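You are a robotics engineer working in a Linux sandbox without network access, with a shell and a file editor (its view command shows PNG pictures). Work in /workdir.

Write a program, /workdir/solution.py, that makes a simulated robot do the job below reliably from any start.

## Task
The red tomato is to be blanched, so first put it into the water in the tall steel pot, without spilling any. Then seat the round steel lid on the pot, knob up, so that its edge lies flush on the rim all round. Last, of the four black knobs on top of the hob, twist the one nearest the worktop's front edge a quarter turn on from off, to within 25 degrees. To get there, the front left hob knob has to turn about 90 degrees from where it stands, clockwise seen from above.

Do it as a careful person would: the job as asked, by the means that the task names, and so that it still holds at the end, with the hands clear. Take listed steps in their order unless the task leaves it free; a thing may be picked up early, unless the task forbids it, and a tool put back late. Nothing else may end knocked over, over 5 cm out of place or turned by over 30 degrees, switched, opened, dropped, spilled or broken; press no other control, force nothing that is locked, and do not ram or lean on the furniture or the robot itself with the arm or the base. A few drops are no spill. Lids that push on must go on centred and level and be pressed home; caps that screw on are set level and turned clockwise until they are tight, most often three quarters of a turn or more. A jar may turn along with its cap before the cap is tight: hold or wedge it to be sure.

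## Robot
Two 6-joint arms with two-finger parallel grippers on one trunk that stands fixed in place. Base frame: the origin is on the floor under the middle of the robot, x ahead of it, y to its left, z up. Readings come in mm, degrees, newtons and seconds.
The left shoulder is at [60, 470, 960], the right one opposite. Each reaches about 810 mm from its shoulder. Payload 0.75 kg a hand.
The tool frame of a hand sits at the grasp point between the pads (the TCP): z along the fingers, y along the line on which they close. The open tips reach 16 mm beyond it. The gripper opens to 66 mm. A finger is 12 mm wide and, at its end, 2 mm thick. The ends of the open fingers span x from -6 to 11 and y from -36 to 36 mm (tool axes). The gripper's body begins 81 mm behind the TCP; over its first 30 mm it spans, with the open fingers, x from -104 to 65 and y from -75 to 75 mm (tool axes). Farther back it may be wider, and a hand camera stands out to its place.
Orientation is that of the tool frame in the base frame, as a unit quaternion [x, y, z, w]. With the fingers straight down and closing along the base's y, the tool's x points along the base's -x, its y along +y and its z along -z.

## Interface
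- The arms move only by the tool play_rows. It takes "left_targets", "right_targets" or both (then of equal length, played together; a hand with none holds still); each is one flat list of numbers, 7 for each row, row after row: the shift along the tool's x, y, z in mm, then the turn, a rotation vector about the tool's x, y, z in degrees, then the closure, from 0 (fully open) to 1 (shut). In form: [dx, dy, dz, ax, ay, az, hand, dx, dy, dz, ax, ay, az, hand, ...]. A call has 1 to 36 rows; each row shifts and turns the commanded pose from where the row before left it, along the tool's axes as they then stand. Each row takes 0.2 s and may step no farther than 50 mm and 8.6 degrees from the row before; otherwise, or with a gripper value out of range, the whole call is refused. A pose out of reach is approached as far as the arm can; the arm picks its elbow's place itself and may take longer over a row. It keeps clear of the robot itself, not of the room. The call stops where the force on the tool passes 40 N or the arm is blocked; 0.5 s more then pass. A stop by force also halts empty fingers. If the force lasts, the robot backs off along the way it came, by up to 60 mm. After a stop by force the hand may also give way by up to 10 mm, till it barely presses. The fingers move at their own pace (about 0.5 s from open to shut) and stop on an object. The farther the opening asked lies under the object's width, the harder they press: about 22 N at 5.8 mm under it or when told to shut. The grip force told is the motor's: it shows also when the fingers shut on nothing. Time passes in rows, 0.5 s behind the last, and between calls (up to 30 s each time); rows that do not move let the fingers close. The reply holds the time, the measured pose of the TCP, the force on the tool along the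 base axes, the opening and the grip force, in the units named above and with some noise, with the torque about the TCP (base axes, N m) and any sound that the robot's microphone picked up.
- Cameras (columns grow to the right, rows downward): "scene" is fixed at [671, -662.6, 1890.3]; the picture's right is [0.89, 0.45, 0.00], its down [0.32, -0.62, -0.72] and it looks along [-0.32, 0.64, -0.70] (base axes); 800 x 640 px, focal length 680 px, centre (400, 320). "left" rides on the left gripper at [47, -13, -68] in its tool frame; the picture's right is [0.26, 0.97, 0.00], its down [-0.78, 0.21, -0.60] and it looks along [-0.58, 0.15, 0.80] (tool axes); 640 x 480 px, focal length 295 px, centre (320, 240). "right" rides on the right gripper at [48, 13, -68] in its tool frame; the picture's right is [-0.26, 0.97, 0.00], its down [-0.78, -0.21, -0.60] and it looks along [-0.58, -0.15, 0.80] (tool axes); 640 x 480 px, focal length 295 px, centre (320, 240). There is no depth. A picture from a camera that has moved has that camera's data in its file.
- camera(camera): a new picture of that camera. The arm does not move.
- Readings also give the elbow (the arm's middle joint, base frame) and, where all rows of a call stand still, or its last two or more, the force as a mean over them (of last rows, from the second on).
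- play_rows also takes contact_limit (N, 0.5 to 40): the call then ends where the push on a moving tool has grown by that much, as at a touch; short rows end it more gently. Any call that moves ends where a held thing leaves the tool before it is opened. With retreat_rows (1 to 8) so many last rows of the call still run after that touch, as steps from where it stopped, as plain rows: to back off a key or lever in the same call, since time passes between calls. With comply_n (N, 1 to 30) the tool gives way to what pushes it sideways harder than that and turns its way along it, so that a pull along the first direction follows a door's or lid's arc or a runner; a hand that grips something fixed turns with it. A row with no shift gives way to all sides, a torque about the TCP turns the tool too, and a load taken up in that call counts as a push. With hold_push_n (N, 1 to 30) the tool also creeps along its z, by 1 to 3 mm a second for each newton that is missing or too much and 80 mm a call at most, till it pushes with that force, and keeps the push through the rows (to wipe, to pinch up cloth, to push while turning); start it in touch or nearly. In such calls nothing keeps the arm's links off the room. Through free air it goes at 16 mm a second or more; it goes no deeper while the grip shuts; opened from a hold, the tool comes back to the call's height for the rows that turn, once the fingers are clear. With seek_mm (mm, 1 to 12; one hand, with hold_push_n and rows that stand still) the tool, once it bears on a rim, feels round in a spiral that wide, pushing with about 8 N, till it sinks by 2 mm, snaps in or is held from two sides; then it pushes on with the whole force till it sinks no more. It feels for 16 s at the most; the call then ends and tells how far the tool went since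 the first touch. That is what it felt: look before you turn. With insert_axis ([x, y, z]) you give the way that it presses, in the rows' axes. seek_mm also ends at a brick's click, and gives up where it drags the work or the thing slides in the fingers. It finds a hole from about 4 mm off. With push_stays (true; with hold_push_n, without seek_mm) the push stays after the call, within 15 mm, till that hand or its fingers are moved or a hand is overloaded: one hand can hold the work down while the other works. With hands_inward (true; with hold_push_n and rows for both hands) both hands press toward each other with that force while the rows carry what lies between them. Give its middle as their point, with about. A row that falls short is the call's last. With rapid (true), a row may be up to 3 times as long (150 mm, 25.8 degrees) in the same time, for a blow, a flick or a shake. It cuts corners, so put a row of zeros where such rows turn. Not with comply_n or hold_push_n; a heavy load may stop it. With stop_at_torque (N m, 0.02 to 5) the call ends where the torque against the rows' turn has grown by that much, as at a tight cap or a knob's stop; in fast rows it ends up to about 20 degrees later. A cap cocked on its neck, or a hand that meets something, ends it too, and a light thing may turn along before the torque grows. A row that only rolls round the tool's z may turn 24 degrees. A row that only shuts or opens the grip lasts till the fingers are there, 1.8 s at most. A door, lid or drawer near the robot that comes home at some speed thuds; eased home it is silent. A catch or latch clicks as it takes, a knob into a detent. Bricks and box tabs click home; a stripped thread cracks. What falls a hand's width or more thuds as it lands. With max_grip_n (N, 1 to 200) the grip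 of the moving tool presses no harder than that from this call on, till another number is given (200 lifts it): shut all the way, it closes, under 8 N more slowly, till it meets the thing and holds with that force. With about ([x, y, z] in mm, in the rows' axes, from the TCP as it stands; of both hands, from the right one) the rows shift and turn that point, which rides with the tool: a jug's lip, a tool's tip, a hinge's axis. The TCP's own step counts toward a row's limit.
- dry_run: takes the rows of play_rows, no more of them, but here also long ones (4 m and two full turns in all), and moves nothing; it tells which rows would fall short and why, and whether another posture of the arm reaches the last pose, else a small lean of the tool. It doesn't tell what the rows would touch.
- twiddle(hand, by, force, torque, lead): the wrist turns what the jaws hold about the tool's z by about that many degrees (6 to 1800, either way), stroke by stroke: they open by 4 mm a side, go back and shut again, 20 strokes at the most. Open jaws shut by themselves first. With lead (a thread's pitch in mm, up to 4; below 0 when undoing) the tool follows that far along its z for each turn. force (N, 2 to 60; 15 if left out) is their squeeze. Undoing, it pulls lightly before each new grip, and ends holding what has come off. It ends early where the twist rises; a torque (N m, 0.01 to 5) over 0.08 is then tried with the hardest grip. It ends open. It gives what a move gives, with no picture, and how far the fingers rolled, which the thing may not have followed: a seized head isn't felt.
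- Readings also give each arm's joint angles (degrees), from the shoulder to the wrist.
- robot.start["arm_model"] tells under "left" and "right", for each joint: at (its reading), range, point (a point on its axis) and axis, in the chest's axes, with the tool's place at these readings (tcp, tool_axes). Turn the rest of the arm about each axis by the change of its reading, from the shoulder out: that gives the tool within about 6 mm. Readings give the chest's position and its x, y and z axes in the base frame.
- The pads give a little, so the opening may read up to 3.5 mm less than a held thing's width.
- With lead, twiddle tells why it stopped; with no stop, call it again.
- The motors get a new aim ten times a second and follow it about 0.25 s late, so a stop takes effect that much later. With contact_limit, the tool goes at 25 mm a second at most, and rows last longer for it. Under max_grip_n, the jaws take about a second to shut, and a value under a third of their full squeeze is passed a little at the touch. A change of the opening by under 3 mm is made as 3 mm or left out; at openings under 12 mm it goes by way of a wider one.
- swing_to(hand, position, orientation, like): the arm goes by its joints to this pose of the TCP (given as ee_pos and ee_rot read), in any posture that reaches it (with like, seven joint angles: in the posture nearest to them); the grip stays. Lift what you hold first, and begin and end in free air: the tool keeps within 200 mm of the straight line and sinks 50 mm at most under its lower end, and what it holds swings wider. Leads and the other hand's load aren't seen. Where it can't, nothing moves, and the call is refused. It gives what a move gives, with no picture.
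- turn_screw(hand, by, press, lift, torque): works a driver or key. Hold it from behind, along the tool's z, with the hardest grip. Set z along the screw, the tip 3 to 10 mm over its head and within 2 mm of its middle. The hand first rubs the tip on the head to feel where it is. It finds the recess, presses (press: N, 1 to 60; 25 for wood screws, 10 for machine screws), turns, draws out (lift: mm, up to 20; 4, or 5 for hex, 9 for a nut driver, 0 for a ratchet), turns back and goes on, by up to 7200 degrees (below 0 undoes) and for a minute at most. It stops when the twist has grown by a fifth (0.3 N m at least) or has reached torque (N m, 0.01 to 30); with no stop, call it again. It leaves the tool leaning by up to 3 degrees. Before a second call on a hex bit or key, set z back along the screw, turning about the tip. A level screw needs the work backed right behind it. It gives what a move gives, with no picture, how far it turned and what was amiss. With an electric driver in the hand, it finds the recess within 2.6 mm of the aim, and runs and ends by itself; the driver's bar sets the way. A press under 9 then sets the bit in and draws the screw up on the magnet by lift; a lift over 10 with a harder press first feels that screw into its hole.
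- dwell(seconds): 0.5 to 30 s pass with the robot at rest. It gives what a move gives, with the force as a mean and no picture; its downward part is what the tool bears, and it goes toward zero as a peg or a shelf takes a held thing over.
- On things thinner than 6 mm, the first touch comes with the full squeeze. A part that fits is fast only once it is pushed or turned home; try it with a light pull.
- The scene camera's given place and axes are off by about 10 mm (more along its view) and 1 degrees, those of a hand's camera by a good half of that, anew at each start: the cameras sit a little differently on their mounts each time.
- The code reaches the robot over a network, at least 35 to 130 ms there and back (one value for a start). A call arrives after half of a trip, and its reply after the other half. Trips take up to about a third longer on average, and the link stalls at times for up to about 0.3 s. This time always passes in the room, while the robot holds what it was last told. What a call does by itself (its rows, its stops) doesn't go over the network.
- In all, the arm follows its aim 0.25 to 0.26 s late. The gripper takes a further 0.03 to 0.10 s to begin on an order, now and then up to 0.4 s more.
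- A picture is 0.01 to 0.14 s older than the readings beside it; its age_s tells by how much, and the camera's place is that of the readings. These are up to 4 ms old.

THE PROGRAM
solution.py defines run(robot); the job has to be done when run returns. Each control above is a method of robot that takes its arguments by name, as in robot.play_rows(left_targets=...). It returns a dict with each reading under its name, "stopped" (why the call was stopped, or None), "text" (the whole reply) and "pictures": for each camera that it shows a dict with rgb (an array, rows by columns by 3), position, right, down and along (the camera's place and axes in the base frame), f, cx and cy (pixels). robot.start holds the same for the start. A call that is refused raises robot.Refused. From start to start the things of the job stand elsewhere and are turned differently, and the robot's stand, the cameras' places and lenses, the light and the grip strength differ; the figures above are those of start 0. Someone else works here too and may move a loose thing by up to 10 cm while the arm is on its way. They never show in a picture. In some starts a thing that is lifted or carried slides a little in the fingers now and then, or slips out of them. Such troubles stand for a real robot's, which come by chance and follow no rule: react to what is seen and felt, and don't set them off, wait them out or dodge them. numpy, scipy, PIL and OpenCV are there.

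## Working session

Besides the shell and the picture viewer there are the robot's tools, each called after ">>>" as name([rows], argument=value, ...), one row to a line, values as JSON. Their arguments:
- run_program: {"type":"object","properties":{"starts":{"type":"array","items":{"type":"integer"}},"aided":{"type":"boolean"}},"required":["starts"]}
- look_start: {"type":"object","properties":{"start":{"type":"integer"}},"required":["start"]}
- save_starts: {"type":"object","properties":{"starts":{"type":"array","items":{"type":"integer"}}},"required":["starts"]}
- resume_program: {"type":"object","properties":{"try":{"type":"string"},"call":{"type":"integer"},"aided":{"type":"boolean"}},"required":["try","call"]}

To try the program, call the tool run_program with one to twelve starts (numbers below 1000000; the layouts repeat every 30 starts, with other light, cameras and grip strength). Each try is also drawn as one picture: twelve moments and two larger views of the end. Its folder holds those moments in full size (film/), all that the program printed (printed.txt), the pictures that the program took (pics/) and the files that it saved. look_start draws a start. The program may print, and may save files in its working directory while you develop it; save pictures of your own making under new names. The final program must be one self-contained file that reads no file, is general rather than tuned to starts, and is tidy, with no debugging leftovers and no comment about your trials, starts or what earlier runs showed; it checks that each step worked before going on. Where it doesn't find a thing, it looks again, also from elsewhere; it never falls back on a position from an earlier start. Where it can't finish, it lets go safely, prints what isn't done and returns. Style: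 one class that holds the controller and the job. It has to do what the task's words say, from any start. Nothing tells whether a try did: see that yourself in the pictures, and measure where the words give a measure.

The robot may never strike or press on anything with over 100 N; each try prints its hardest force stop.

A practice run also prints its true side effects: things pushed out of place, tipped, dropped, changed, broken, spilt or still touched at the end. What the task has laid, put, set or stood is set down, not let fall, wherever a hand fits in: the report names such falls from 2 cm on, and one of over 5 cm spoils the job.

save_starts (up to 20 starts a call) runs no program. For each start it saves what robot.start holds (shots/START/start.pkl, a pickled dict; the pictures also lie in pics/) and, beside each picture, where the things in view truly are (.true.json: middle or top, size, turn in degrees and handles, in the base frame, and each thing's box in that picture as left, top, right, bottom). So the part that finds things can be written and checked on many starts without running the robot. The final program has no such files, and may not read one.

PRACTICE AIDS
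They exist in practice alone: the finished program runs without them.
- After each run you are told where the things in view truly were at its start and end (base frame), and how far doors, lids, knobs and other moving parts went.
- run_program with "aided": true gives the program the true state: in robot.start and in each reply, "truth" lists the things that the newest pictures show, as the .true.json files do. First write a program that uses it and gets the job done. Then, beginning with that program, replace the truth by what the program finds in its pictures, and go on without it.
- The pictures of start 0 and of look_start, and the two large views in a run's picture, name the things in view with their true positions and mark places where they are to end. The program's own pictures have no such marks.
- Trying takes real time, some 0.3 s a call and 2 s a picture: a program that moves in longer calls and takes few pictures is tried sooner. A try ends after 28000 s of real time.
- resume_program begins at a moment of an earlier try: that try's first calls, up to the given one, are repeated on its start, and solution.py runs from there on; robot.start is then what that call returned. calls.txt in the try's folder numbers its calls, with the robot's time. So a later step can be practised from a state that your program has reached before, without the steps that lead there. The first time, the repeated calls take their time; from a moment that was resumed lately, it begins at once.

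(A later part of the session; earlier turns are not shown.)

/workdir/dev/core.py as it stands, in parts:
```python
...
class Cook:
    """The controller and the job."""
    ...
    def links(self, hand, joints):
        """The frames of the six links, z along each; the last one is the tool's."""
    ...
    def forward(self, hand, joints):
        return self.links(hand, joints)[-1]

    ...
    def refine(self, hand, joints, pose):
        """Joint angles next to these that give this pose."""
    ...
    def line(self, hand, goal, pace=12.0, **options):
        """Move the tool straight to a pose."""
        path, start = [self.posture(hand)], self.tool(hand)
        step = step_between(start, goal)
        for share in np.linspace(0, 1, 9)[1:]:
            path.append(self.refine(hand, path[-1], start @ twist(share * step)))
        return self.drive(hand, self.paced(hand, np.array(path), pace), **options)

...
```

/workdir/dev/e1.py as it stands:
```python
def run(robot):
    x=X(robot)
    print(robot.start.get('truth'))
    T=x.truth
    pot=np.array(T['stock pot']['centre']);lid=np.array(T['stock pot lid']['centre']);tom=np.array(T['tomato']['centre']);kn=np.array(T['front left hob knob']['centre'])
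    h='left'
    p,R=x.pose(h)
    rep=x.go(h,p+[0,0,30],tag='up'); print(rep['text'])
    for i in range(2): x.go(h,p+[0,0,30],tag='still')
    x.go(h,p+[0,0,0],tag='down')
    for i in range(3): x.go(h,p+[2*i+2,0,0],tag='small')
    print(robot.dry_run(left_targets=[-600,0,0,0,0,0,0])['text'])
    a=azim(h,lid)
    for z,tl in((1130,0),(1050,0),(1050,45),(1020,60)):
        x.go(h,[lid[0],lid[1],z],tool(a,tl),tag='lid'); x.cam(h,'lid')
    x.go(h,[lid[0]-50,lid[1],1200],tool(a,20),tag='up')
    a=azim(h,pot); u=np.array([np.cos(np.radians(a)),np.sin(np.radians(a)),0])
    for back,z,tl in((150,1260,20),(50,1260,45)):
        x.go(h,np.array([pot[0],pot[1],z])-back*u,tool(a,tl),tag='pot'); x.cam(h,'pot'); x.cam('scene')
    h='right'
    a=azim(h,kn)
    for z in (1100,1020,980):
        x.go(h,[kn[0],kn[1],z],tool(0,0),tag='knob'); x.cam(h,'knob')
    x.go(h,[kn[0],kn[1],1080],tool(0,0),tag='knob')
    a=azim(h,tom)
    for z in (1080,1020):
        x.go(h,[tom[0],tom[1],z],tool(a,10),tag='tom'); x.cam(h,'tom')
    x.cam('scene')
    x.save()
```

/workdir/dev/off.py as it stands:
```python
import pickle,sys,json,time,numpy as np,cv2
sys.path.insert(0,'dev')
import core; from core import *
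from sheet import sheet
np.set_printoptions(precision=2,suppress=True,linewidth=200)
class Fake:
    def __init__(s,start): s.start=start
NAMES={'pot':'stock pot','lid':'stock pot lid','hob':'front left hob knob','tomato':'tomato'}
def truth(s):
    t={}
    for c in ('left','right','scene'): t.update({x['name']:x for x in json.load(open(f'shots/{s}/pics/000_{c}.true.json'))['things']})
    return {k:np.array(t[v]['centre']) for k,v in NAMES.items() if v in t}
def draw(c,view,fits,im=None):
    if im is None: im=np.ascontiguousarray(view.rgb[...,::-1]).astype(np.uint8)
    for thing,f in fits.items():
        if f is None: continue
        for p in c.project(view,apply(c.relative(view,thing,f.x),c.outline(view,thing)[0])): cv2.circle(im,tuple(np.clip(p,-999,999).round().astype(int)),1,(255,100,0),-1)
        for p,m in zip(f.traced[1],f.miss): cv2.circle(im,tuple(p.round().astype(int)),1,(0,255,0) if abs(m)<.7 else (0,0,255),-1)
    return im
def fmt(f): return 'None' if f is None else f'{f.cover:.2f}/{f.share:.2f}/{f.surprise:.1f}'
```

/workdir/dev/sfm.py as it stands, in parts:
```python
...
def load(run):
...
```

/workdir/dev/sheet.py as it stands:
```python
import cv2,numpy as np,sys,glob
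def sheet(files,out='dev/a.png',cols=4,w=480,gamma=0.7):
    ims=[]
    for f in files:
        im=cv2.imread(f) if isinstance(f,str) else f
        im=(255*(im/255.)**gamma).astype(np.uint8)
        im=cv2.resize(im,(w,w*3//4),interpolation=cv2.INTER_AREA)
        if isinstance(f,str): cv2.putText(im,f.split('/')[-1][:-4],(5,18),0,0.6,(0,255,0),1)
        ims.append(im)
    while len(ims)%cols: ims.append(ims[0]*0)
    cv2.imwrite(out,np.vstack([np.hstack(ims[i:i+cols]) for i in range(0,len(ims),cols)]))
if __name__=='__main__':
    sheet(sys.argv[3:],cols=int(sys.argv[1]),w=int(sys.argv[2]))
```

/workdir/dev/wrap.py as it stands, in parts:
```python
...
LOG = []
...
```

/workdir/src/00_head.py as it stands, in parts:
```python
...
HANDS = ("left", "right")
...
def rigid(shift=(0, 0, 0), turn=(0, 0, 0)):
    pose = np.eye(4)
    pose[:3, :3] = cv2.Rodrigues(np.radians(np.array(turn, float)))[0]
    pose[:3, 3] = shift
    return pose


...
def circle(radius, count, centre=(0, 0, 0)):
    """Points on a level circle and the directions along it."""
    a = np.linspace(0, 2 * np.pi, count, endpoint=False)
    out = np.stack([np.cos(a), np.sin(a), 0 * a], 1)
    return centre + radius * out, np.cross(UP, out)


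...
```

```bash
cd /workdir; cut -c1-230 runs/005_start0/out.txt | head -150; tail -12 runs/005_start0/out.txt | cut -c1-900
```

```text
pot 0.8083333333333333 [ 457.83  347.58 1127.  ]
hob 0.725 [370.22 -18.53 935.98]
lid 0.5416666666666666 [410.93 723.62 941.  ]
--to (400, 470, 1220) 60 0 0 [  0.   -34.78 109.41   0.    45.36   0.  ]
1 left rows 12 miss [-2.4  1.  -1.1] dq [ 0.28 -0.45  0.42 -0.26  0.13  0.22] lag [-0.08 -0.65  0.23  0.26 -0.53 -0.29] F [8.6, -0.8, 9.5]
2 left rows 1 miss [-0.7  0.2 -0.4] dq [-0.1  -0.27  0.39  0.32 -0.38 -0.06] lag [-0.1   0.67 -1.04 -0.02 -0.13 -0.01] F [-8.3, 1.9, -9.7]
fingers (np.float64(1.0), np.float64(1.0), np.float64(2.4325841472360876))
--to (400, -470, 1220) 60 0 0 [  0.   -34.8  109.42   0.    45.38   0.  ]
4 right rows 12 miss [-2.   0.2 -1.9] dq [-0.05 -0.46  0.64  0.2  -0.18 -0.11] lag [ 0.03 -0.64  0.01 -0.08 -0.22  0.24] F [8.7, 0.1, 8.4]
5 right rows 1 miss [-0.9 -0.1  0.5] dq [ 0.02 -0.19  0.07 -0.08  0.02 -0.09] lag [ 0.18  0.59 -0.72 -0.22  0.38  0.22] F [-6.4, -1.1, -10.0]
6 right rows 1 miss [-0.9  0.   0.7] dq [ 0.05 -0.18  0.02 -0.12  0.05 -0.05] lag [ 0.15  0.73 -0.73 -0.18  0.35  0.18] F [-5.0, -1.7, -6.0]
7 right rows 1 miss [ 0.4 -2.7 -0.5] dq [-0.24  0.29 -0.37 -0.5   0.59  0.29] lag [ 0.04  0.4  -0.33  0.2  -0.19 -0.16] F [-5.9, -0.2, -8.1]
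8 right rows 1 miss [-0.6  0.3  0.2] dq [ 0.05 -0.15  0.11 -0.01 -0.06  0.19] lag [ 0.13 -0.59  0.06  0.31 -0.2  -0.06] F [9.7, -1.4, 9.6]
fingers (np.float64(0.9705882352941176), np.float64(0.9705882352941176), np.float64(2.425625698045016))
--to (330, 470, 1230) 30 0 0 [  0.   -28.22  88.12   0.    90.1    0.  ]
10 left rows 7 miss [ 0.3 -1.   1. ] dq [ 0.02  0.13 -0.3  -0.31  0.15 -0.19] lag [-0.04  0.48 -0.66  0.1   0.25  0.11] F [-7.7, -0.6, -14.5]
11 left rows 1 miss [-1.2 -0.   0.2] dq [ 0.06 -0.36  0.29 -0.08 -0.2  -0.2 ] lag [-0.08 -0.39  0.02  0.12  0.    0.13] F [8.9, -0.3, 13.5]
12 left rows 1 miss [-0.6 -0.1  0.5] dq [-0.16 -0.14  0.03  0.19 -0.02 -0.11] lag [ 0.04  0.64 -0.75 -0.15  0.3   0.04] F [-7.4, 2.1, -14.4]
--to (330, 200, 1250) 10 0 0 [-44.99  15.05  29.87  -0.   125.09  -0.  ]
13 left rows 12 miss [ 1.3 -1.1 -1.2] dq [-0.39  0.6  -0.69  0.97  0.33 -0.16] lag [ 0.4   0.02 -0.05 -0.91 -0.03  0.09] F [-14.0, 14.4, -24.7]
14 left rows 1 miss [-0.1 -2.5 -2.4] dq [-0.47  0.66 -0.52  0.46  0.43 -0.06] lag [ 0.43 -1.7   0.6  -0.92 -0.47 -0.01] F [2.8, -1.8, -1.9]
15 left rows 1 miss [-0.2 -2.1 -1.1] dq [-0.29  0.05  0.22  0.11 -0.3  -0.  ] lag [ 0.63 -1.58  0.27 -0.93 -0.08 -0.07] F [15.7, -16.7, 23.4]
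16 left rows 1 miss [-0.8  0.7  2. ] dq [ 0.12 -0.06 -0.41 -0.3   0.19  0.03] lag [ 0.45 -1.51  0.14 -0.52 -0.16 -0.1 ] F [9.1, -10.5, 11.3]
17 left rows 1 miss [ 1.7  0.7 -0.7] dq [ 0.14  0.26 -0.27  0.27  0.16  0.06] lag [ 0.19 -0.12  0.59 -0.17 -0.3  -0.13] F [3.6, -4.8, 11.7]
18 left rows 1 miss [-0.3 -0.8 -1.6] dq [ 0.04 -0.19  0.71 -0.37 -0.33 -0.09] lag [ 0.17 -1.34 -0.17 -0.55  0.06  0.01] F [16.1, -14.2, 23.0]
hob (np.float64(0.43125), np.float64(1.0), np.float64(0.7195721794803132))
pot (np.float64(0.15833333333333333), np.float64(1.0), np.float64(0.6901757105838036))
--to (350, 100, 1200) 15 0 0 [-51.9   26.49  23.96  -0.   114.55  -0.  ]
20 left rows 6 miss [ 0.86 -2.2  -2.44] dq [-0.13  1.99 -3.18  0.12  1.79 -0.31] lag [ 0.31 -2.05  3.21 -0.67 -1.77  0.07] F [-9.8, 15.0, -15.9]
21 left rows 1 miss [ 1.58 -3.6  -2.09] dq [-0.12  2.11 -3.4  -0.01  1.47  0.04] lag [ 0.59 -3.72  3.45 -0.55 -1.96  0.26] F [11.6, -16.8, 13.6]
22 left rows 1 miss [ 2.69 -2.73  0.57] dq [ 0.05  1.9  -3.54  0.01  1.21  0.11] lag [ 0.52 -3.99  4.07 -0.56 -2.17  0.19] F [12.2, -15.8, 13.1]
23 left rows 1 miss [ 2.2  -2.41  1.8 ] dq [ 0.03  0.57 -1.27  0.   -0.25  0.15] lag [ 0.26 -3.15  2.3  -0.56 -1.2   0.15] F [15.0, -17.5, 16.1]
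24 left rows 1 miss [-2.45  4.31  2.33] dq [ 0.05 -0.85  0.87  0.1   0.38  0.38] lag [ 0.23 -2.19  0.63 -0.65 -0.5  -0.08] F [-2.9, 4.7, -11.6]
25 left rows 1 miss [ 0.98 -0.69 -0.04] dq [ 0.04 -0.13  0.33  0.01 -0.51 -0.14] lag [ 0.22 -0.42  0.21 -0.56 -0.74 -0.16] F [-12.3, 16.0, -15.8]
hob (np.float64(0.3125), np.float64(1.0), np.float64(0.6668898653173524))
pot None
--to (380, 0, 1100) 20 0 40 [-55.74  36.46  29.58  -0.    93.96  40.  ]
27 left rows 9 miss [ 2.8  -0.16 -1.22] dq [ 0.21  0.61 -0.85  0.04  0.22  0.23] lag [ 0.02 -1.12  2.   -0.58 -1.14  0.03] F [4.5, -5.5, 9.1]
28 left rows 1 miss [ 1.1  -0.61 -5.27] dq [-0.03  0.3   0.44  0.23 -0.29  0.38] lag [ 0.09 -3.12  1.05 -0.77 -0.8  -0.12] F [-1.6, 1.6, -9.1]
29 left rows 1 miss [0.25 0.62 3.97] dq [ 0.06  0.21 -1.16 -0.    0.67  0.15] lag [ 0.01 -3.28  1.44 -0.59 -1.09 -0.34] F [8.9, -11.5, 2.1]
30 left rows 1 miss [-0.25  0.83  4.62] dq [-0.02 -0.85  0.77  0.13 -0.66 -0.12] lag [ 0.11 -2.38  0.37 -0.73 -0.19 -0.07] F [19.0, -27.4, 16.2]
31 left rows 1 miss [ 0.15 -0.08  3.35] dq [ 0.03  0.07 -0.73 -0.06  0.26 -0.05] lag [ 0.06 -0.99  1.49 -0.54 -1.16 -0.14] F [-15.9, 24.4, -16.0]
32 left rows 1 miss [-0.07  0.76  0.49] dq [-0.01 -0.33  0.5   0.14 -0.22 -0.03] lag [ 0.1  -2.43  0.15 -0.73 -0.15 -0.15] F [9.5, -10.8, 1.1]
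hob None
pot None
--to (380, 0, 1100) 20 0 -40 [-55.74  36.46  29.58  -0.    93.96 -40.  ]
34 left rows 14 miss [ 0.48 -1.26  2.71] dq [-0.1   0.14 -0.68  0.2  -0.06 -0.04] lag [ 0.2  -1.12  1.52 -0.83 -1.12 -0.27] F [-14.9, 23.4, -14.6]
35 left rows 1 miss [ 3.86 -0.78  1.35] dq [ 0.24 -0.23  0.39  0.1  -1.17 -0.17] lag [ 0.28 -2.27 -0.13 -0.69 -0.02 -0.14] F [19.4, -27.4, 15.7]
36 left rows 1 miss [ 1.51 -1.39 -8.04] dq [ 0.07 -0.15  1.87 -0.07 -1.42 -0.28] lag [ 0.03 -0.94 -1.02 -0.53  0.32 -0.03] F [-8.7, 12.6, -11.2]
37 left rows 1 miss [ 0.36 -0.43 -1.66] dq [-0.01 -0.31  0.94  0.03 -0.73 -0.22] lag [ 0.05 -0.66 -0.57 -0.63  0.12 -0.09] F [-12.6, 20.6, -14.2]
38 left rows 1 miss [ 0.36 -0.53 -1.36] dq [-0.01 -0.2   0.68  0.03 -0.59 -0.23] lag [ 0.06 -0.52 -0.79 -0.63  0.45 -0.08] F [-11.3, 17.4, -12.7]
39 left rows 1 miss [-0.61  0.94  4.06] dq [ 0.02  0.33 -1.44 -0.04  1.07 -0.36] lag [ 0.03 -0.89  0.85 -0.55 -0.74  0.05] F [-16.9, 24.4, -15.3]
hob (np.float64(0.2375), np.float64(1.0), np.float64(0.664037428342037))
pot None
--to (300, 100, 1100) 50 0 0 [-57.02 -13.03 110.18   0.    32.86  -0.  ]
41 left rows 10 miss [-1.84  0.14  2.29] dq [-0.42 -0.33 -0.02  0.94  0.16 -1.11] lag [ 0.46 -1.32  0.05 -1.65 -0.36  1.24] F [6.9, -12.4, 6.3]
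42 left rows 1 miss [-0.86  0.6   1.67] dq [-0.26 -0.4   0.31  0.84 -0.4  -0.71] lag [ 0.59 -0.43 -0.28 -1.51  0.07  1.26] F [2.2, -6.6, 4.9]
43 left rows 1 miss [-0.03  1.07  1.35] dq [ 0.05 -0.36  0.32  0.1  -0.4   0.04] lag [ 0.49 -0.14 -0.43 -1.25  0.25  0.99] F [-1.1, 0.1, 1.1]
44 left rows 1 miss [-0.15  1.48  0.56] dq [ 0.11 -0.33  0.3  -0.09 -0.16  0.33] lag [ 0.27  0.11 -0.67 -1.06  0.33  0.7 ] F [-4.6, 7.6, -5.5]
45 left rows 1 miss [-0.12  1.84 -0.2 ] dq [ 0.05 -0.2   0.1   0.27  0.36 -1.38] lag [ 0.24  0.25 -0.71 -1.42 -0.06  1.11] F [-6.2, 11.4, -7.3]
46 left rows 1 miss [ 0.13  0.73 -0.4 ] dq [ 0.13  0.07 -0.22 -0.25  0.6   0.25] lag [ 0.12  0.14 -0.47 -0.98 -0.61  0.74] F [-6.7, 10.8, -6.7]
--to (300, 100, 1000) 52 0 0 [-57.02  -7.57 125.87   0.     9.7   -0.  ]
47 left rows 6 miss [3.14 0.26 2.81] dq [-0.04 -0.03 -0.39  5.2   0.16 -3.99] lag [ 0.19  0.18  0.42 -5.54 -0.64  5.15] F [1.2, -1.4, 7.7]
48 left rows 1 miss [1.79 0.51 0.09] dq [ 0.03  0.07  0.01  2.73 -0.25 -2.53] lag [ 0.16  0.08  0.32 -3.76 -0.36  3.32] F [1.5, -2.0, 6.7]
49 left rows 1 miss [ 0.32  1.54 -1.57] dq [-0.02  0.01  0.05  2.08  0.43 -2.04] lag [ 0.19 -1.38  0.29 -3.58 -0.43  3.3 ] F [4.8, -11.1, -3.3]
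50 left rows 1 miss [ 1.18  2.54 -1.94] dq [-0.03 -0.01  0.12  4.21  0.45 -3.99] lag [ 0.19 -1.35  0.22 -6.02 -0.86  5.75] F [5.2, -8.8, -1.9]
51 left rows 1 miss [2.01 1.15 1.5 ] dq [-0.   -0.16  0.07  4.07 -0.24 -3.73] lag [ 0.18 -1.2  -0.58 -5.89 -0.53  5.54] F [2.9, -3.5, -6.8]
52 left rows 1 miss [ 0.19 -0.22  1.75] dq [ 0.   -0.17  0.04  0.07 -0.27  0.53] lag [ 0.18  0.34 -0.6  -1.85 -0.07  1.25] F [-4.8, 6.3, 1.4]
--to (300, 100, 1000) 58 0 0 [-57.02  -7.93 130.05   0.    -0.12  -0.  ]
53 left rows 3 miss [ 3.92  2.82 -0.51] dq [ 0.63  0.02  0.04  3.57  0.03 -3.17] lag [-0.15 -1.36  0.29 -5.03 -0.6   4.32] F [7.7, -11.4, -0.3]
54 left rows 1 miss [ 2.98  1.91 -0.03] dq [ 0.46  0.01  0.14 -2.1  -0.36  5.54] lag [-0.28 -1.35  0.19  0.33 -0.21 -1.06] F [6.8, -11.8, 0.0]
55 left rows 1 miss [0.71 0.32 0.18] dq [ 0.09  0.    0.01 -1.77 -0.08  1.28] lag [-0.28 -1.34 -0.6   0.43 -0.04 -1.05] F [-0.5, 1.2, -10.6]
--to (310, 95, 1000) 62 0 0 [-56.3   -6.02 130.73   0.    -6.7   -0.  ]
56 left rows 3 miss [ 0.86  1.19 -1.89] dq [ 0.12  0.15  0.32 -1.   -0.53  0.78] lag [-0.08  0.16 -0.02  0.62 -0.07 -1.26] F [-1.0, 0.0, 7.4]
57 left rows 1 miss [-0.17  0.43 -1.85] dq [-0.22  0.14  0.22 -4.36 -0.31  4.02] lag [-0.04 -1.51 -0.82  4.23  0.25 -4.76] F [0.8, -0.1, -9.6]
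58 left rows 1 miss [ 0.1  -0.19  1.31] dq [-0.03 -0.12 -0.15 -0.58  0.25  0.22] lag [-0.03 -1.36 -0.63  0.98 -0.06 -1.49] F [-1.7, -2.2, -10.8]
59 left rows 1 miss [ 0.09 -0.17  0.12] dq [-0.13  0.03  0.01 -2.34 -0.15  2.3 ] lag [ 0.09  0.16  0.03  3.17 -0.02 -3.73] F [2.1, -0.7, 6.8]
--to (300, 110, 1010) 62 0 0 [-56.3  -10.5  133.2    0.    -4.69  -0.  ]
60 left rows 3 miss [1.56 0.09 0.9 ] dq [ 0.18  0.06 -0.04  0.15 -0.35 -0.05] lag [-0.12 -1.38  0.07  1.21  0.33 -1.78] F [8.6, -11.4, -3.7]
61 left rows 1 miss [1.67 0.42 0.81] dq [ 0.16  0.03  0.   -1.24 -0.34  1.29] lag [-0.24 -1.4   0.03  2.55  0.61 -3.07] F [8.8, -11.6, -3.1]
62 left rows 1 miss [ 0.08  1.78 -1.46] dq [ 0.2  -0.12  0.11  1.9   0.51 -1.81] lag [-0.42 -1.25 -0.07 -0.65  0.03  0.01] F [4.4, -8.3, -5.8]
63 left rows 1 miss [-0.33  0.56 -0.08] dq [-0.   -0.12  0.06 -0.17  0.18  1.03] lag [-0.37  0.28 -0.71 -0.68 -0.23  0.33] F [-4.9, 9.2, 0.7]
--to (300, 100, 1150) 60 0 0 [-57.02 -17.16 109.9   -0.    27.26   0.  ]
64 left rows 7 miss [-4.15 -1.06 -0.07] dq [-0.57 -0.25  0.22  0.21  0.06 -1.53] lag [ 0.21 -1.17 -0.92 -1.18  0.06  0.64] F [3.3, -2.3, -7.5]
65 left rows 1 miss [-3.73 -1.17  1.32] dq [-0.56 -0.24  0.03  0.34  0.11 -0.34] lag [ 0.47  0.5  -0.9  -1.42  0.01  1.21] F [-5.2, 7.8, -2.4]
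66 left rows 1 miss [-0.08 -1.16 -0.87] dq [-0.12  0.29 -0.28  0.15  0.33 -0.09] lag [ 0.48  0.16 -0.6  -1.5  -0.21  1.23] F [-6.5, 10.4, -8.7]
67 left rows 1 miss [ 1.26 -0.5  -0.49] dq [ 0.24  0.33 -0.43 -0.67  0.49  1.09] lag [ 0.22 -1.56  0.5  -0.68 -0.69  0.05] F [5.7, -11.1, 6.0]
68 left rows 1 miss [ 1.71  1.61 -0.07] dq [ 0.04 -0.17  0.34  1.28 -0.46 -0.76] lag [ 0.06 -1.32  0.08 -0.54 -0.13 -0.06] F [7.5, -11.0, 6.2]
69 left rows 1 miss [-0.35 -0.81  0.41] dq [-0.17  0.01  0.07  0.38 -0.34 -0.39] lag [ 0.24  0.21 -0.97 -1.86  0.42  1.6 ] F [-5.6, 10.8, -7.7]
--to (330, 200, 1250) 10 0 0 [-44.99  15.05  29.87  -0.   125.09  -0.  ]
70 left rows 10 miss [-4.38 -2.64  0.84] dq [-0.22 -0.54  0.7  -1.22 -0.4   1.34] lag [ 0.49  0.78 -1.68 -0.5   0.75  0.03] F [-14.2, 13.0, -24.2]
71 left rows 1 miss [ 2.2   0.96 -0.05] dq [-0.    0.7  -1.18  0.8   0.68 -0.2 ] lag [ 0.45 -0.03 -0.26 -0.52 -0.01 -0.15] F [-8.8, 6.9, -11.4]
72 left rows 1 miss [-0.15 -0.8   0.38] dq [-0.03  0.19 -0.41 -0.16  0.12 -0.22] lag [ 0.47 -1.81  0.55 -1.14 -0.34 -0.13] F [15.3, -15.5, 23.4]
--to (360, -100, 1120) 10 0 0 [50.96 19.61 52.1   0.   98.29 -0.  ]
73 right rows 16 miss [ 1.4  1.  -2.5] dq [ 0.07  0.57 -0.42 -0.31  0.2   0.19] lag [ 0.07 -0.11 -0.3   0.61  0.19 -0.06] F [-13.6, -17.5, -13.2]
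74 right rows 1 miss [ 1.   1.2 -2. ] dq [ 0.13  0.59 -0.55 -0.32  0.31  0.25] lag [-0.13 -2.11  0.64  0.62 -0.52 -0.12] F [8.0, 7.4, 4.4]
75 right rows 1 miss [ 0.2  1.5 -3.6] dq [ 0.23  0.38  0.1  -0.33 -0.12  0.24] lag [-0.34 -2.37  0.43  0.89 -0.33 -0.11] F [16.4, 19.5, 12.6]
76 right rows 1 miss [-1.7  0.3  1.9] dq [ 0.23  0.2  -0.72 -0.12  0.77  0.29] lag [-0.52 -2.49  0.33  0.94 -0.54 -0.16] F [-0.6, 0.9, -7.9]
77 right rows 1 miss [-0.5 -0.1  2. ] dq [ 0.08  0.07 -0.5  -0.1   0.43  0.25] lag [-0.56 -2.52  0.96  0.92 -0.79 -0.12] F [15.6, 20.7, 13.0]
78 right rows 1 miss [-0.3 -0.2 -0.3] dq [ 0.05 -0.13  0.26 -0.09 -0.14  0.22] lag [-0.59 -2.37  0.59  0.91 -0.56 -0.09] F [14.9, 19.7, 12.6]
hob (np.float64(0.49375), np.float64(0.7247706422018348), np.float64(2.7366028044115573))
pot (np.float64(0.26666666666666666), np.float64(0.4266666666666667), np.float64(1.0298893267041012))
--to (360, -100, 1120) 10 0 50 [50.96 19.61 52.1   0.   98.29 50.  ]
80 right rows 11 miss [ 0.28 -0.59 -3.09] dq [-0.1   0.09  0.43  0.07 -0.07  0.24] lag [-0.45 -0.05 -0.35  0.81 -0.14  0.08] F [-13.1, -15.2, -12.9]
81 right rows 1 miss [-3.74  1.06  3.95] dq [ 0.34 -0.78  0.5   0.21 -0.45  0.27] lag [-0.26 -1.62 -0.76  0.67  0.25  0.05] F [13.0, 15.9, 9.5]
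82 right rows 1 miss [ 2.12 -1.75  2.52] dq [-0.06 -0.3   0.03 -0.66 -0.26  0.35] lag [-0.42  0.26 -0.69  0.42  0.1  -0.02] F [-11.3, -11.8, -9.0]
83 right rows 1 miss [-0.33  0.11 -0.15] dq [ 0.11 -0.06  0.12 -0.16 -0.08  0.05] lag [-0.29  0.26 -0.78  1.    0.13 -0.35] F [-2.9, -4.2, -2.1]
hob (np.float64(0.1375), np.float64(1.0), np.float64(1.181989861431595))
pot None
--to (400, -130, 1200) 20 0 0 [ 44.99  21.6   33.72   0.   104.68  -0.  ]
85 right rows 9 miss [ 0.52  0.35 -0.15] dq [-0.17  0.35 -0.57  0.4   0.31 -0.49] lag [-0.27 -0.12 -0.07  0.48 -0.23  0.14] F [-7.5, -6.4, -6.8]
hob (np.float64(0.46875), np.float64(0.7575757575757576), np.float64(1.150107357944264))
pot None
--to (300, -260, 1230) 55 45 0 [ 11.52 -21.46  95.28  52.27  87.23 -68.01]
87 right rows 11 miss [0.09 0.71 2.02] dq [-0.05 -0.   -0.12  0.45 -0.12  0.07] lag [-0.32 -1.1   0.52  0.61 -0.32 -0.1 ] F [11.0, 2.9, 9.3]
88 right rows 1 miss [ 0.21 -0.86 -0.34] dq [-0.03 -0.39  0.35 -0.3  -0.53  0.15] lag [-0.24 -0.7   0.2   0.55  0.09 -0.18] F [3.7, 1.0, -2.0]
--to (290, 40, 1150) 0 0 0 [-61.85  40.14  11.24  -0.   128.63   0.  ]
89 left rows 9 miss [ 2.6  -1.57  0.09] dq [ 0.03 -1.72  3.43  0.46 -2.56  0.07] lag [ 0.17  1.99 -4.55 -0.8   2.83 -0.22] F [-4.8, 9.1, -7.3]
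90 left rows 1 miss [  1.88  -3.22 -12.46] dq [ 0.06 -4.64 12.32 -0.13 -6.17  0.32] lag [  0.11   5.29 -13.71  -1.04   6.81  -0.43] F [-4.6, 7.9, -7.8]
91 left rows 1 miss [ 1.38 -3.08 -3.25] dq [ 0.01 -3.27  7.4  -0.12 -4.33  0.37] lag [ 0.12  4.44 -9.36 -0.56  5.5  -0.55] F [-4.2, 7.7, -5.0]
92 left rows 1 miss [ 2.1  -4.05 -7.01] dq [ 0.   -3.81  9.44 -0.03 -5.25  0.36] lag [  0.13   5.44 -11.59  -0.64   6.88  -0.55] F [-6.4, 11.2, -11.8]
93 left rows 1 miss [ 2.31 -4.31 -9.57] dq [ 0.02 -4.37 11.22 -0.06 -5.95  0.02] lag [  0.11   6.27 -13.36  -0.61   7.85  -0.5 ] F [-5.9, 12.1, -12.5]
94 left rows 1 miss [ 2.34 -4.39 -9.42] dq [ 0.02 -4.44 11.33 -0.06 -6.01  0.02] lag [  0.11   6.34 -13.48  -0.61   7.91  -0.5 ] F [-5.5, 11.7, -11.9]
--to (290, 40, 1150) 0 0 45 [-61.85  40.14  11.24  -0.   128.63  45.  ]
97 left rows 9 miss [  4.69  -7.56 -18.26] dq [-0.    0.59  3.19  0.22 -2.36  1.03] lag [ 0.12  1.26 -5.24 -0.82  4.23  0.04] F [-1.9, 5.3, -11.6]
98 left rows 1 miss [  3.36  -8.17 -17.8 ] dq [ 0.   -1.47  7.31 -0.32 -4.34  0.26] lag [ 0.11  2.89 -9.46 -0.75  6.24 -0.75] F [-1.2, 2.7, -11.8]
99 left rows 1 miss [  3.54  -6.97 -20.74] dq [-0.05 -1.96  8.95  0.09 -4.74 -0.08] lag [  0.16   3.86 -11.1   -0.67   6.64  -0.46] F [-3.2, 5.6, -11.7]
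100 left rows 1 miss [  4.21  -6.09 -25.46] dq [-0.01 -3.34 12.91  0.33 -6.14 -0.1 ] lag [  0.46   5.23 -15.04  -0.89   8.03  -0.4 ] F [8.3, -17.1, 4.2]
101 left rows 1 miss [  4.48  -6.57 -17.9 ] dq [ 0.02 -2.06  8.49  0.23 -4.75 -0.37] lag [  0.42   3.98 -10.67  -1.04   6.66  -0.1 ] F [-1.0, 1.1, -8.3]
102 left rows 1 miss [  3.84  -5.09 -24.63] dq [ 0.05 -3.69 13.41  0.2  -6.19  0.79] lag [  0.4    5.57 -15.52  -1.2    8.07  -0.22] F [-1.0, 2.7, -9.2]
--to (290, 40, 1150) 0 0 90 [-61.85  40.14  11.24  -0.   128.63  90.  ]
105 left rows 9 miss [  2.64  -8.03 -19.92] dq [-0.09 -0.    4.75 -0.24 -2.92  0.16] lag [ 0.22  1.76 -6.68 -0.84  4.69 -0.05] F [-1.8, 6.6, -12.1]
106 left rows 1 miss [  4.94  -7.02 -18.22] dq [ 0.09 -3.01 10.56  0.11 -5.79  0.41] lag [  0.37   4.8  -12.7   -0.76   7.69  -0.32] F [4.3, -9.0, -1.5]
107 left rows 1 miss [  4.5   -7.16 -18.62] dq [ 0.01 -2.91 10.44  0.17 -5.67 -0.08] lag [  0.19   4.81 -12.6   -0.8    7.58  -0.62] F [-2.6, 4.9, -12.2]
108 left rows 1 miss [  4.42  -7.16 -18.71] dq [ 0.   -3.03 10.71  0.18 -5.81 -0.08] lag [  0.2    4.93 -12.86  -1.08   7.71  -0.61] F [-1.4, 5.0, -11.1]
109 left rows 1 miss [  4.37  -7.2  -18.68] dq [ 0.   -3.67 11.96  0.15 -6.52 -0.09] lag [  0.2    5.58 -14.12  -1.2    8.42  -0.6 ] F [4.6, -7.9, -0.1]
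110 left rows 1 miss [  3.39  -7.39 -19.81] dq [-0.1  -2.81 10.51  0.11 -5.57 -0.22] lag [  0.3    4.71 -12.65  -1.16   7.47  -0.48] F [-1.9, 6.8, -12.0]
--to (290, 40, 1150) 0 0 135 [-61.85  40.14  11.24  -0.   128.63 135.  ]
113 left rows 9 miss [  7.55 -13.24 -46.15] dq [ 0.09  2.82  5.31 -0.14 -2.97  0.21] lag [ 0.28  1.77 -7.2  -0.91  4.69 -0.23] F [-2.5, 6.1, -11.5]
114 left rows 1 miss [-1.13 -0.59  5.83] dq [-0.21 -4.02  6.69  0.17 -4.03  0.14] lag [ 0.4   1.83 -8.83 -0.91  5.93 -0.17] F [3.0, -3.9, -10.0]
115 left rows 1 miss [ 1.17 -3.96 -9.05] dq [-0.04 -3.91 10.09 -0.19 -5.31  0.48] lag [  0.34   5.81 -12.24  -0.98   7.21  -0.48] F [-7.7, 12.5, -11.7]
116 left rows 1 miss [  2.84  -6.   -10.18] dq [ 0.05 -4.   10.65 -0.27 -6.03 -0.2 ] lag [  0.28   5.9  -12.79  -0.61   7.93  -0.44] F [-3.4, 6.4, -7.5]
117 left rows 1 miss [  4.66  -5.08 -11.51] dq [ 0.13 -4.08 11.07  0.21 -6.23 -0.31] lag [  0.23   5.98 -13.23  -0.87   8.13  -0.33] F [-3.1, 5.5, -7.2]
118 left rows 1 miss [  3.21  -5.1  -14.8 ] dq [ 0.12 -4.44 12.57 -0.2  -6.52 -0.16] lag [  0.14   6.35 -14.75  -0.82   8.43  -0.43] F [-5.3, 10.1, -12.2]
--to (290, 40, 1150) 0 0 -90 [-61.85  40.14  11.24  -0.   128.63 -90.  ]
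122 left rows 36 miss [  2.74  -3.36 -40.94] dq [  0.1   -0.24  10.2    0.01  -3.12 214.92] lag [   0.09    2.19  -12.42   -0.9     5.06 -215.4 ] F [12.1, -20.9, 8.6]
123 left rows 1 miss [ 19.96  -3.49 -27.82] dq [  -0.72   -5.84   18.79    8.39   -9.7  -140.15] lag [  1.01   7.71 -20.88  -9.25  11.57 139.96] F [-6.6, 14.1, -8.9]
124 left rows 1 miss [ 13.91  -6.14 -26.21] dq [  -0.62    4.07   -1.79    5.15    0.2  -143.29] lag [  1.39  -5.8   -0.31  -6.49   1.68 143.58] F [-4.7, 12.1, -7.6]
125 left rows 1 miss [ 11.29  -2.68 -48.18] dq [  -0.65   -1.47   13.45    4.69   -7.02 -143.85] lag [  1.9   -0.62 -13.19  -6.49   6.8  144.62] F [15.4, -29.6, 14.4]
126 left rows 1 miss [ 13.7  -15.69 -34.87] dq [  -1.96   11.88  -13.36    6.94    8.09 -144.57] lag [  3.66 -13.54  13.38  -8.74  -7.94 145.83] F [-4.8, 11.6, -4.9]
left_elbow: [160.2, 291.0, 1187.2]
right_ee_pos: [469.2, -218.4, 1188.5]
right_ee_rot: [0.717, -0.527, -0.41, -0.201]
right_wrist_force: [11.9, 2.2, 5.6]
right_torque: [-0.1, 0.14, 0.29]
right_opening: 66.0
right_grasp_force: 0.0
right_joint angles: [12.5, 40.0, 0.0, 19.3, 63.4, 118.6, -60.9]
right_elbow: [293.0, -418.0, 1152.1]
left joints
144 left rows 12 miss [ -41.87  -11.91 -195.37] dq [  -4.15   -7.82   55.26   -2.51  -33.1  -116.39] lag [0. 0. 0. 0. 0. 0.] F [-2.4, 2.7, 0.7]
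145 left rows 1 miss [  9.88   3.38 -20.15] dq [  1.36 -24.17  53.53  -1.52 -26.3    0.56] lag [  0.33  26.12 -55.29   0.63  28.18   1.21] F [17.3, -24.2, 17.3]
```

```bash
cd /workdir; python -c "import matplotlib; print(matplotlib.__version__)"; cat > dev/t4.py <<'E'
from off import *
LOG,(V,DR,x)=pickle.load(open('runs/005_start0/log.pkl','rb'))
for n in(20,21,89,90,122,143,144): print(n,len(LOG[n][1].get('left_targets',[]))//7,LOG[n][2]['clock']-LOG[n-1][2].get('clock',0) if 'clock' in LOG[n][2] else '',LOG[n][2]['stopped'],repr(LOG[n][2]['text'].split('clock')[0][:500]),repr(LOG[n][2]['text'][-200:]))
print(list(LOG[20][2]))
E
python dev/t4.py; grep -n STOPPED -A0 runs/005_start0/out.txt | cut -c1-500; grep -n -- '--to' runs/005_start0/out.txt | tail -5
```

```text
20 7 29.9 None '' "\nright_elbow: [-64.1, -470.0, 1240.0]\nleft joints allow a turn about the tool's z of: [170.0, -170.0]\nchest position: [-0.1, 0.0, 960.0]\nchest axes: [[1.0, 0.0, 0.0], [0.0, 1.0, 0.0], [0.0, 0.0, 1.0]]"
21 2 1.0 None '' "\nright_elbow: [-64.1, -470.0, 1240.0]\nleft joints allow a turn about the tool's z of: [170.0, -170.0]\nchest position: [-0.1, 0.0, 960.0]\nchest axes: [[1.0, 0.0, 0.0], [0.0, 1.0, 0.0], [0.0, 0.0, 1.0]]"
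89 10 2.5999999999999943 None '' "7]\nright_elbow: [4.9, -480.0, 1261.0]\nleft joints allow a turn about the tool's z of: [170.0, -170.0]\nchest position: [-0.1, 0.0, 960.0]\nchest axes: [[1.0, 0.0, 0.0], [0.0, 1.0, 0.0], [0.0, 0.0, 1.0]]"
90 2 1.2000000000000028 None '' "7]\nright_elbow: [4.9, -480.0, 1261.0]\nleft joints allow a turn about the tool's z of: [170.0, -170.0]\nchest position: [-0.1, 0.0, 960.0]\nchest axes: [[1.0, 0.0, 0.0], [0.0, 1.0, 0.0], [0.0, 0.0, 1.0]]"
122 3 1.1999999999999886 None '' ".6]\nright_elbow: [3.0, -480.1, 1260.0]\nleft joints allow a turn about the tool's z of: [50.0, -300.0]\nchest position: [-0.1, 0.0, 960.0]\nchest axes: [[1.0, 0.0, 0.0], [0.0, 1.0, 0.0], [0.0, 0.0, 1.0]]"
143 0 1.0 None '' "right_elbow: [294.2, -418.1, 1151.1]\nright joints allow a turn about the tool's z of: [230.0, -120.0]\nchest position: [-0.1, 0.0, 960.0]\nchest axes: [[1.0, 0.0, 0.0], [0.0, 1.0, 0.0], [0.0, 0.0, 1.0]]"
144 24 2.299999999999983 stopped in row 9 (left hand): the force on the tool passed its limit at 40 N (the readings are from after the stop); the commanded pose is now the measured one '' '0]]\nstops so far: 1, the hardest at 40 N\nstopped in row 9 (left hand): the force on the tool passed its limit at 40 N (the readings are from after the stop); the commanded pose is now the measured one'
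['stopped', 'text', 'clock', 'left_ee_pos', 'left_ee_rot', 'left_wrist_force', 'left_torque', 'left_opening', 'left_grasp_force', 'left_joint angles', 'left_elbow', 'right_ee_pos', 'right_ee_rot', 'right_wrist_force', 'right_torque', 'right_opening', 'right_grasp_force', 'right_joint angles', 'right_elbow', "left joints allow a turn about the tool's z of", 'chest position', 'chest axes', 'truth', 'pictures']
167:STOPPED 144 stopped in row 9 (left hand): the force on the tool passed its limit at 40 N (the readings are from after the stop); the commanded pose is now the measured one | clock: 179.1
138:--to (290, 40, 1150) 0 0 135 [-61.85  40.14  11.24  -0.   128.63 135.  ]
145:--to (290, 40, 1150) 0 0 -90 [-61.85  40.14  11.24  -0.   128.63 -90.  ]
152:--to (330, 60, 1230) 35 0 0 [-56.62  11.31  48.44   0.    85.25  -0.  ]
159:--to (480, -200, 1230) 55 80 0 [ 13.84  41.08  11.23  65.05 116.8  -61.15]
166:--to (330, 60, 1170) 0 0 0 [-56.62  38.92  11.24   0.   129.84   0.  ]Traceback (most recent call last):
  File "<string>", line 1, in <module>
    import matplotlib; print(matplotlib.__version__)
    ^^^^^^^^^^^^^^^^^
ModuleNotFoundError: No module named 'matplotlib'
```

```bash
cd /workdir; cat > dev/plot.py <<'E'
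import numpy as np,cv2
def panel(series,title='',w=620,h=420,xr=None,yr=None,lines=False):
    im=np.full((h,w,3),255,np.uint8)
    X=np.concatenate([np.ravel(s[0]) for s in series]);Y=np.concatenate([np.ravel(s[1]) for s in series])
    xr=xr or (X.min()-1e-3,X.max()+1e-3);yr=yr or (Y.min()-1e-3,Y.max()+1e-3)
    f=lambda x,y:(int(45+(x-xr[0])/(xr[1]-xr[0])*(w-55)),int(h-25-(y-yr[0])/(yr[1]-yr[0])*(h-45)))
    def ticks(r):
        s=10**np.floor(np.log10((r[1]-r[0])/4));s*=[k for k in(1,2,5,10) if (r[1]-r[0])/(s*k)<11][0];return np.arange(np.ceil(r[0]/s)*s,r[1],s)
    for t in ticks(xr): cv2.line(im,f(t,yr[0]),f(t,yr[1]),(225,)*3);cv2.putText(im,f'{t:.4g}' if abs(t)>1e-9 else '0',(f(t,0)[0]-10,h-8),0,.38,(0,0,0))
    for t in ticks(yr): cv2.line(im,f(xr[0],t),f(xr[1],t),(225,)*3);cv2.putText(im,f'{t:.4g}' if abs(t)>1e-9 else '0',(2,f(0,t)[1]+4),0,.38,(0,0,0))
    for x,y,c in series:
        P=[f(a,b) for a,b in zip(np.ravel(x),np.ravel(y))]
        for p in P: cv2.circle(im,p,2 if lines else 3,c,-1)
        if lines:
            for a,b in zip(P,P[1:]): cv2.line(im,a,b,c)
    cv2.putText(im,title,(50,14),0,.5,(0,0,0));return im
def grid(ims,cols=3,out='dev/a.png'):
    ims=list(ims)
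    while len(ims)%cols: ims.append(ims[0]*0+255)
    cv2.imwrite(out,np.vstack([np.hstack(ims[i:i+cols]) for i in range(0,len(ims),cols)]))
def torque(c,h,q):
    F=c.links(h,q);P=[f[:3,3] for f in F];R=F[5][:3,:3];ax=[F[j][:3,a] for j,a in enumerate((2,1,1,2,1,2))]
    ms=[(1,0.79,P[1]+0.68*(P[2]-P[1])),(2,0.32,P[2]+0.35*(P[3]-P[2])),(3,0.41,P[2]+0.84*(P[3]-P[2])),(4,0.115,P[4]+47*R[:,2]),(5,0.6,P[4]+110*R[:,2]-12*R[:,0])]
    return np.array([sum(np.cross(p-P[j],[0,0,-9.81*w])@ax[j]/1000 for l,w,p in ms if l>=j) for j in range(6)])
E
cat > dev/t4.py <<'E'
from off import *
from plot import *
LOG,(V,DR,x)=pickle.load(open('runs/005_start0/log.pkl','rb'));c=Cook(Fake(LOG[0][2]))
for n in(120,121,122): print(n,LOG[n][0],len(LOG[n][1].get('left_targets',[]))//7,LOG[n][2].get('clock'),LOG[n][2].get('left_joint angles'))
print(np.array(LOG[121][1]['left_targets']).reshape(-1,7)[::5])
DR=DR[:76]
ims=[]
for j in range(6):
    S=[]
    for h,q0,path,cmd,q1 in DR:
        if abs(q1[4])<20 or q1[2]<27: continue
        d=q1[j]-q0[j];col=(0,0,255) if d>1.5 else (100,170,255) if d>.12 else (255,0,0) if d<-1.5 else (255,200,100) if d<-.12 else (170,)*3
        S.append(([torque(c,h,q1)[j] if j else q1[0]],[cmd[j]-q1[j]],col))
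    ims.append(panel(S,f'joint {j}'))
grid(ims)
E
python dev/t4.py
```

```text
120 camera 0 None None
121 play_rows 36 150.5 [61.8, 39.8, 0.0, 17.2, 1.1, 124.2, -132.1]
122 play_rows 3 151.7 [61.8, 40.1, 0.0, 20.5, 0.9, 124.5, -125.4]
[[-0.    0.    0.   -0.    0.   -2.25  0.  ]
 [ 0.02  0.07 -0.76 -0.16  0.09 -6.61  0.  ]
 [ 0.01 -0.42 -0.15  0.09  0.01 -6.61  0.  ]
 [-0.05  0.04 -0.75 -0.14 -0.11 -6.61  0.  ]
 [ 0.29 -0.4  -0.13  0.03  0.09 -6.58  0.  ]
 [-0.04 -0.03 -0.74  0.04 -0.18 -6.61  0.  ]
 [ 0.32  0.31 -0.13 -0.07  0.06 -6.61  0.  ]
 [ 0.01 -0.04 -0.73  0.18 -0.03 -6.61  0.  ]]
```

View /workdir/dev/a.png

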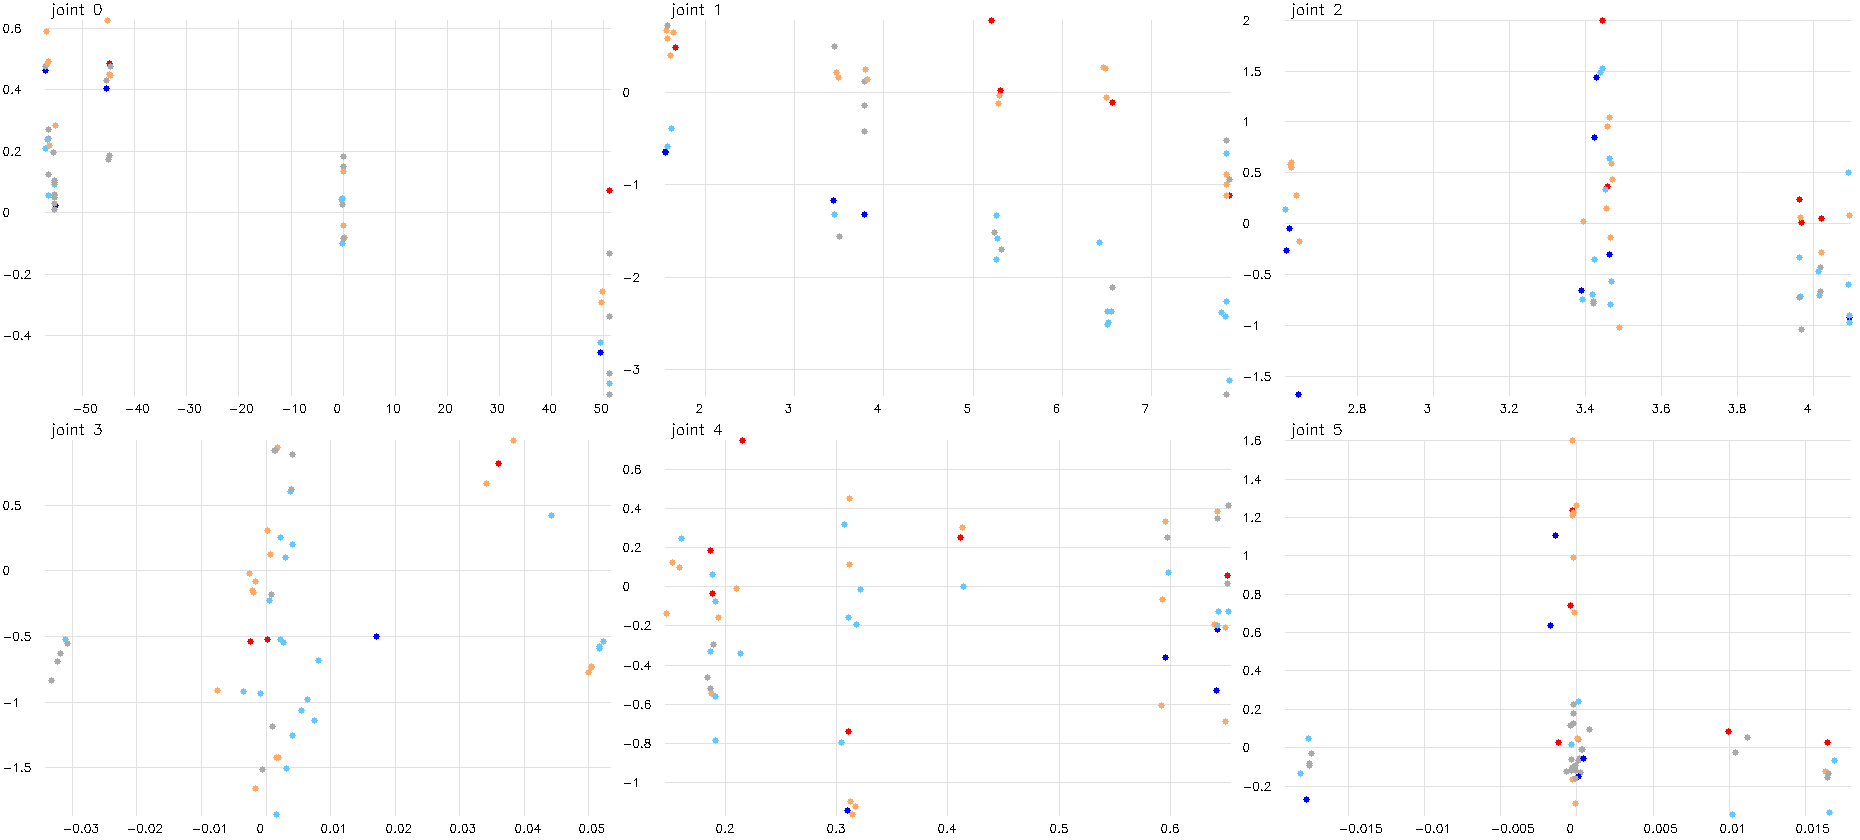

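```bash
cd /workdir; cat > dev/t4.py <<'E'
from off import *
from plot import *
from scipy.optimize import least_squares
LOG,(V,DR,x)=pickle.load(open('runs/005_start0/log.pkl','rb'));c=Cook(Fake(LOG[0][2]))
print(LOG[118][2]['clock'],LOG[121][2]['text'][:100],'...',LOG[121][2]['text'][-400:])
print(set(l.split(':')[0] for L in LOG for l in L[2]['text'].split('\n')))
DR=DR[:76]
S0={h:c.forward(h,c.command[h]) for h in HANDS}
for h in HANDS: print(S0[h][:3])
def true_cmd(h,cmd,T):
    g=T@inv(S0[h])@c.forward(h,cmd);return c.refine(h,c.refine(h,cmd,g),g)
T={h:rigid((300,470 if h=='left' else -470,1160),(0,180,0)) for h in HANDS}
ims=[]
for j in range(6):
    S=[]
    for h,q0,path,cmd,q1 in DR:
        if abs(q1[4])<20 or q1[2]<27: continue
        cmd=true_cmd(h,cmd,T[h])
        d=q1[j]-q0[j];col=(0,0,255) if d>1.5 else (100,170,255) if d>.12 else (255,0,0) if d<-1.5 else (255,200,100) if d<-.12 else (170,)*3
        S.append(([torque(c,h,q1)[j] if j in(1,2,4) else q1[0]],[cmd[j]-q1[j]],col))
    ims.append(panel(S,f'joint {j}'))
grid(ims)
E
python dev/t4.py; sed -n 115,126p runs/005_start0/calls.txt | cut -c1-250
```

```text
149.2 clock: 150.5
left_ee_pos: [286.7, 40.9, 1115.9]
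left_ee_rot: [0.992, -0.126, -0.013, -0.003]
left_wr ... 0.571, 0.674, 0.335, 0.328]
right_wrist_force: [2.8, 1.1, 0.6]
right_torque: [0.03, -0.02, 0.02]
right_opening: 66.0
right_grasp_force: 0.0
right_joint angles: [10.3, -22.1, 0.0, 95.1, 53.2, 88.1, -62.6]
right_elbow: [3.0, -480.1, 1260.0]
left joints allow a turn about the tool's z of: [40.0, -300.0]
chest position: [-0.1, 0.0, 960.0]
chest axes: [[1.0, 0.0, 0.0], [0.0, 1.0, 0.0], [0.0, 0.0, 1.0]]
{'left_wrist_force', 'right_elbow', 'left_grasp_force', 'clock', "left joints allow a turn about the tool's z of", 'left_ee_pos', 'right_torque', 'right_grasp_force', 'right_ee_rot', 'left_joint angles', 'left_elbow', 'left_ee_rot', 'taken', 'right_joint angles', 'left_opening', 'left hand out of reach, approached as far as the arm can', 'stopped in row 9 (left hand)', 'chest position', 'chest axes', 'right_ee_pos', 'right_wrist_force', 'stops so far', 'right_opening', 'left_torque', "right joints allow a turn about the tool's z of"}
[[  -1.     0.    -0.   300.8]
 [   0.     1.    -0.   469.7]
 [   0.    -0.    -1.  1158.5]]
[[  -1.      0.     -0.01  300.5 ]
 [   0.      1.      0.   -469.7 ]
 [   0.01    0.     -1.   1158.5 ]]
115 145.9 s play_rows
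116 146.9 s play_rows
117 147.9 s play_rows
118 149.2 s play_rows
119 149.3 s camera
120 149.5 s camera
121 150.5 s play_rows
122 151.7 s play_rows
123 152.7 s play_rows
124 153.6 s play_rows
125 154.6 s play_rows
126 155.7 s play_rows
```

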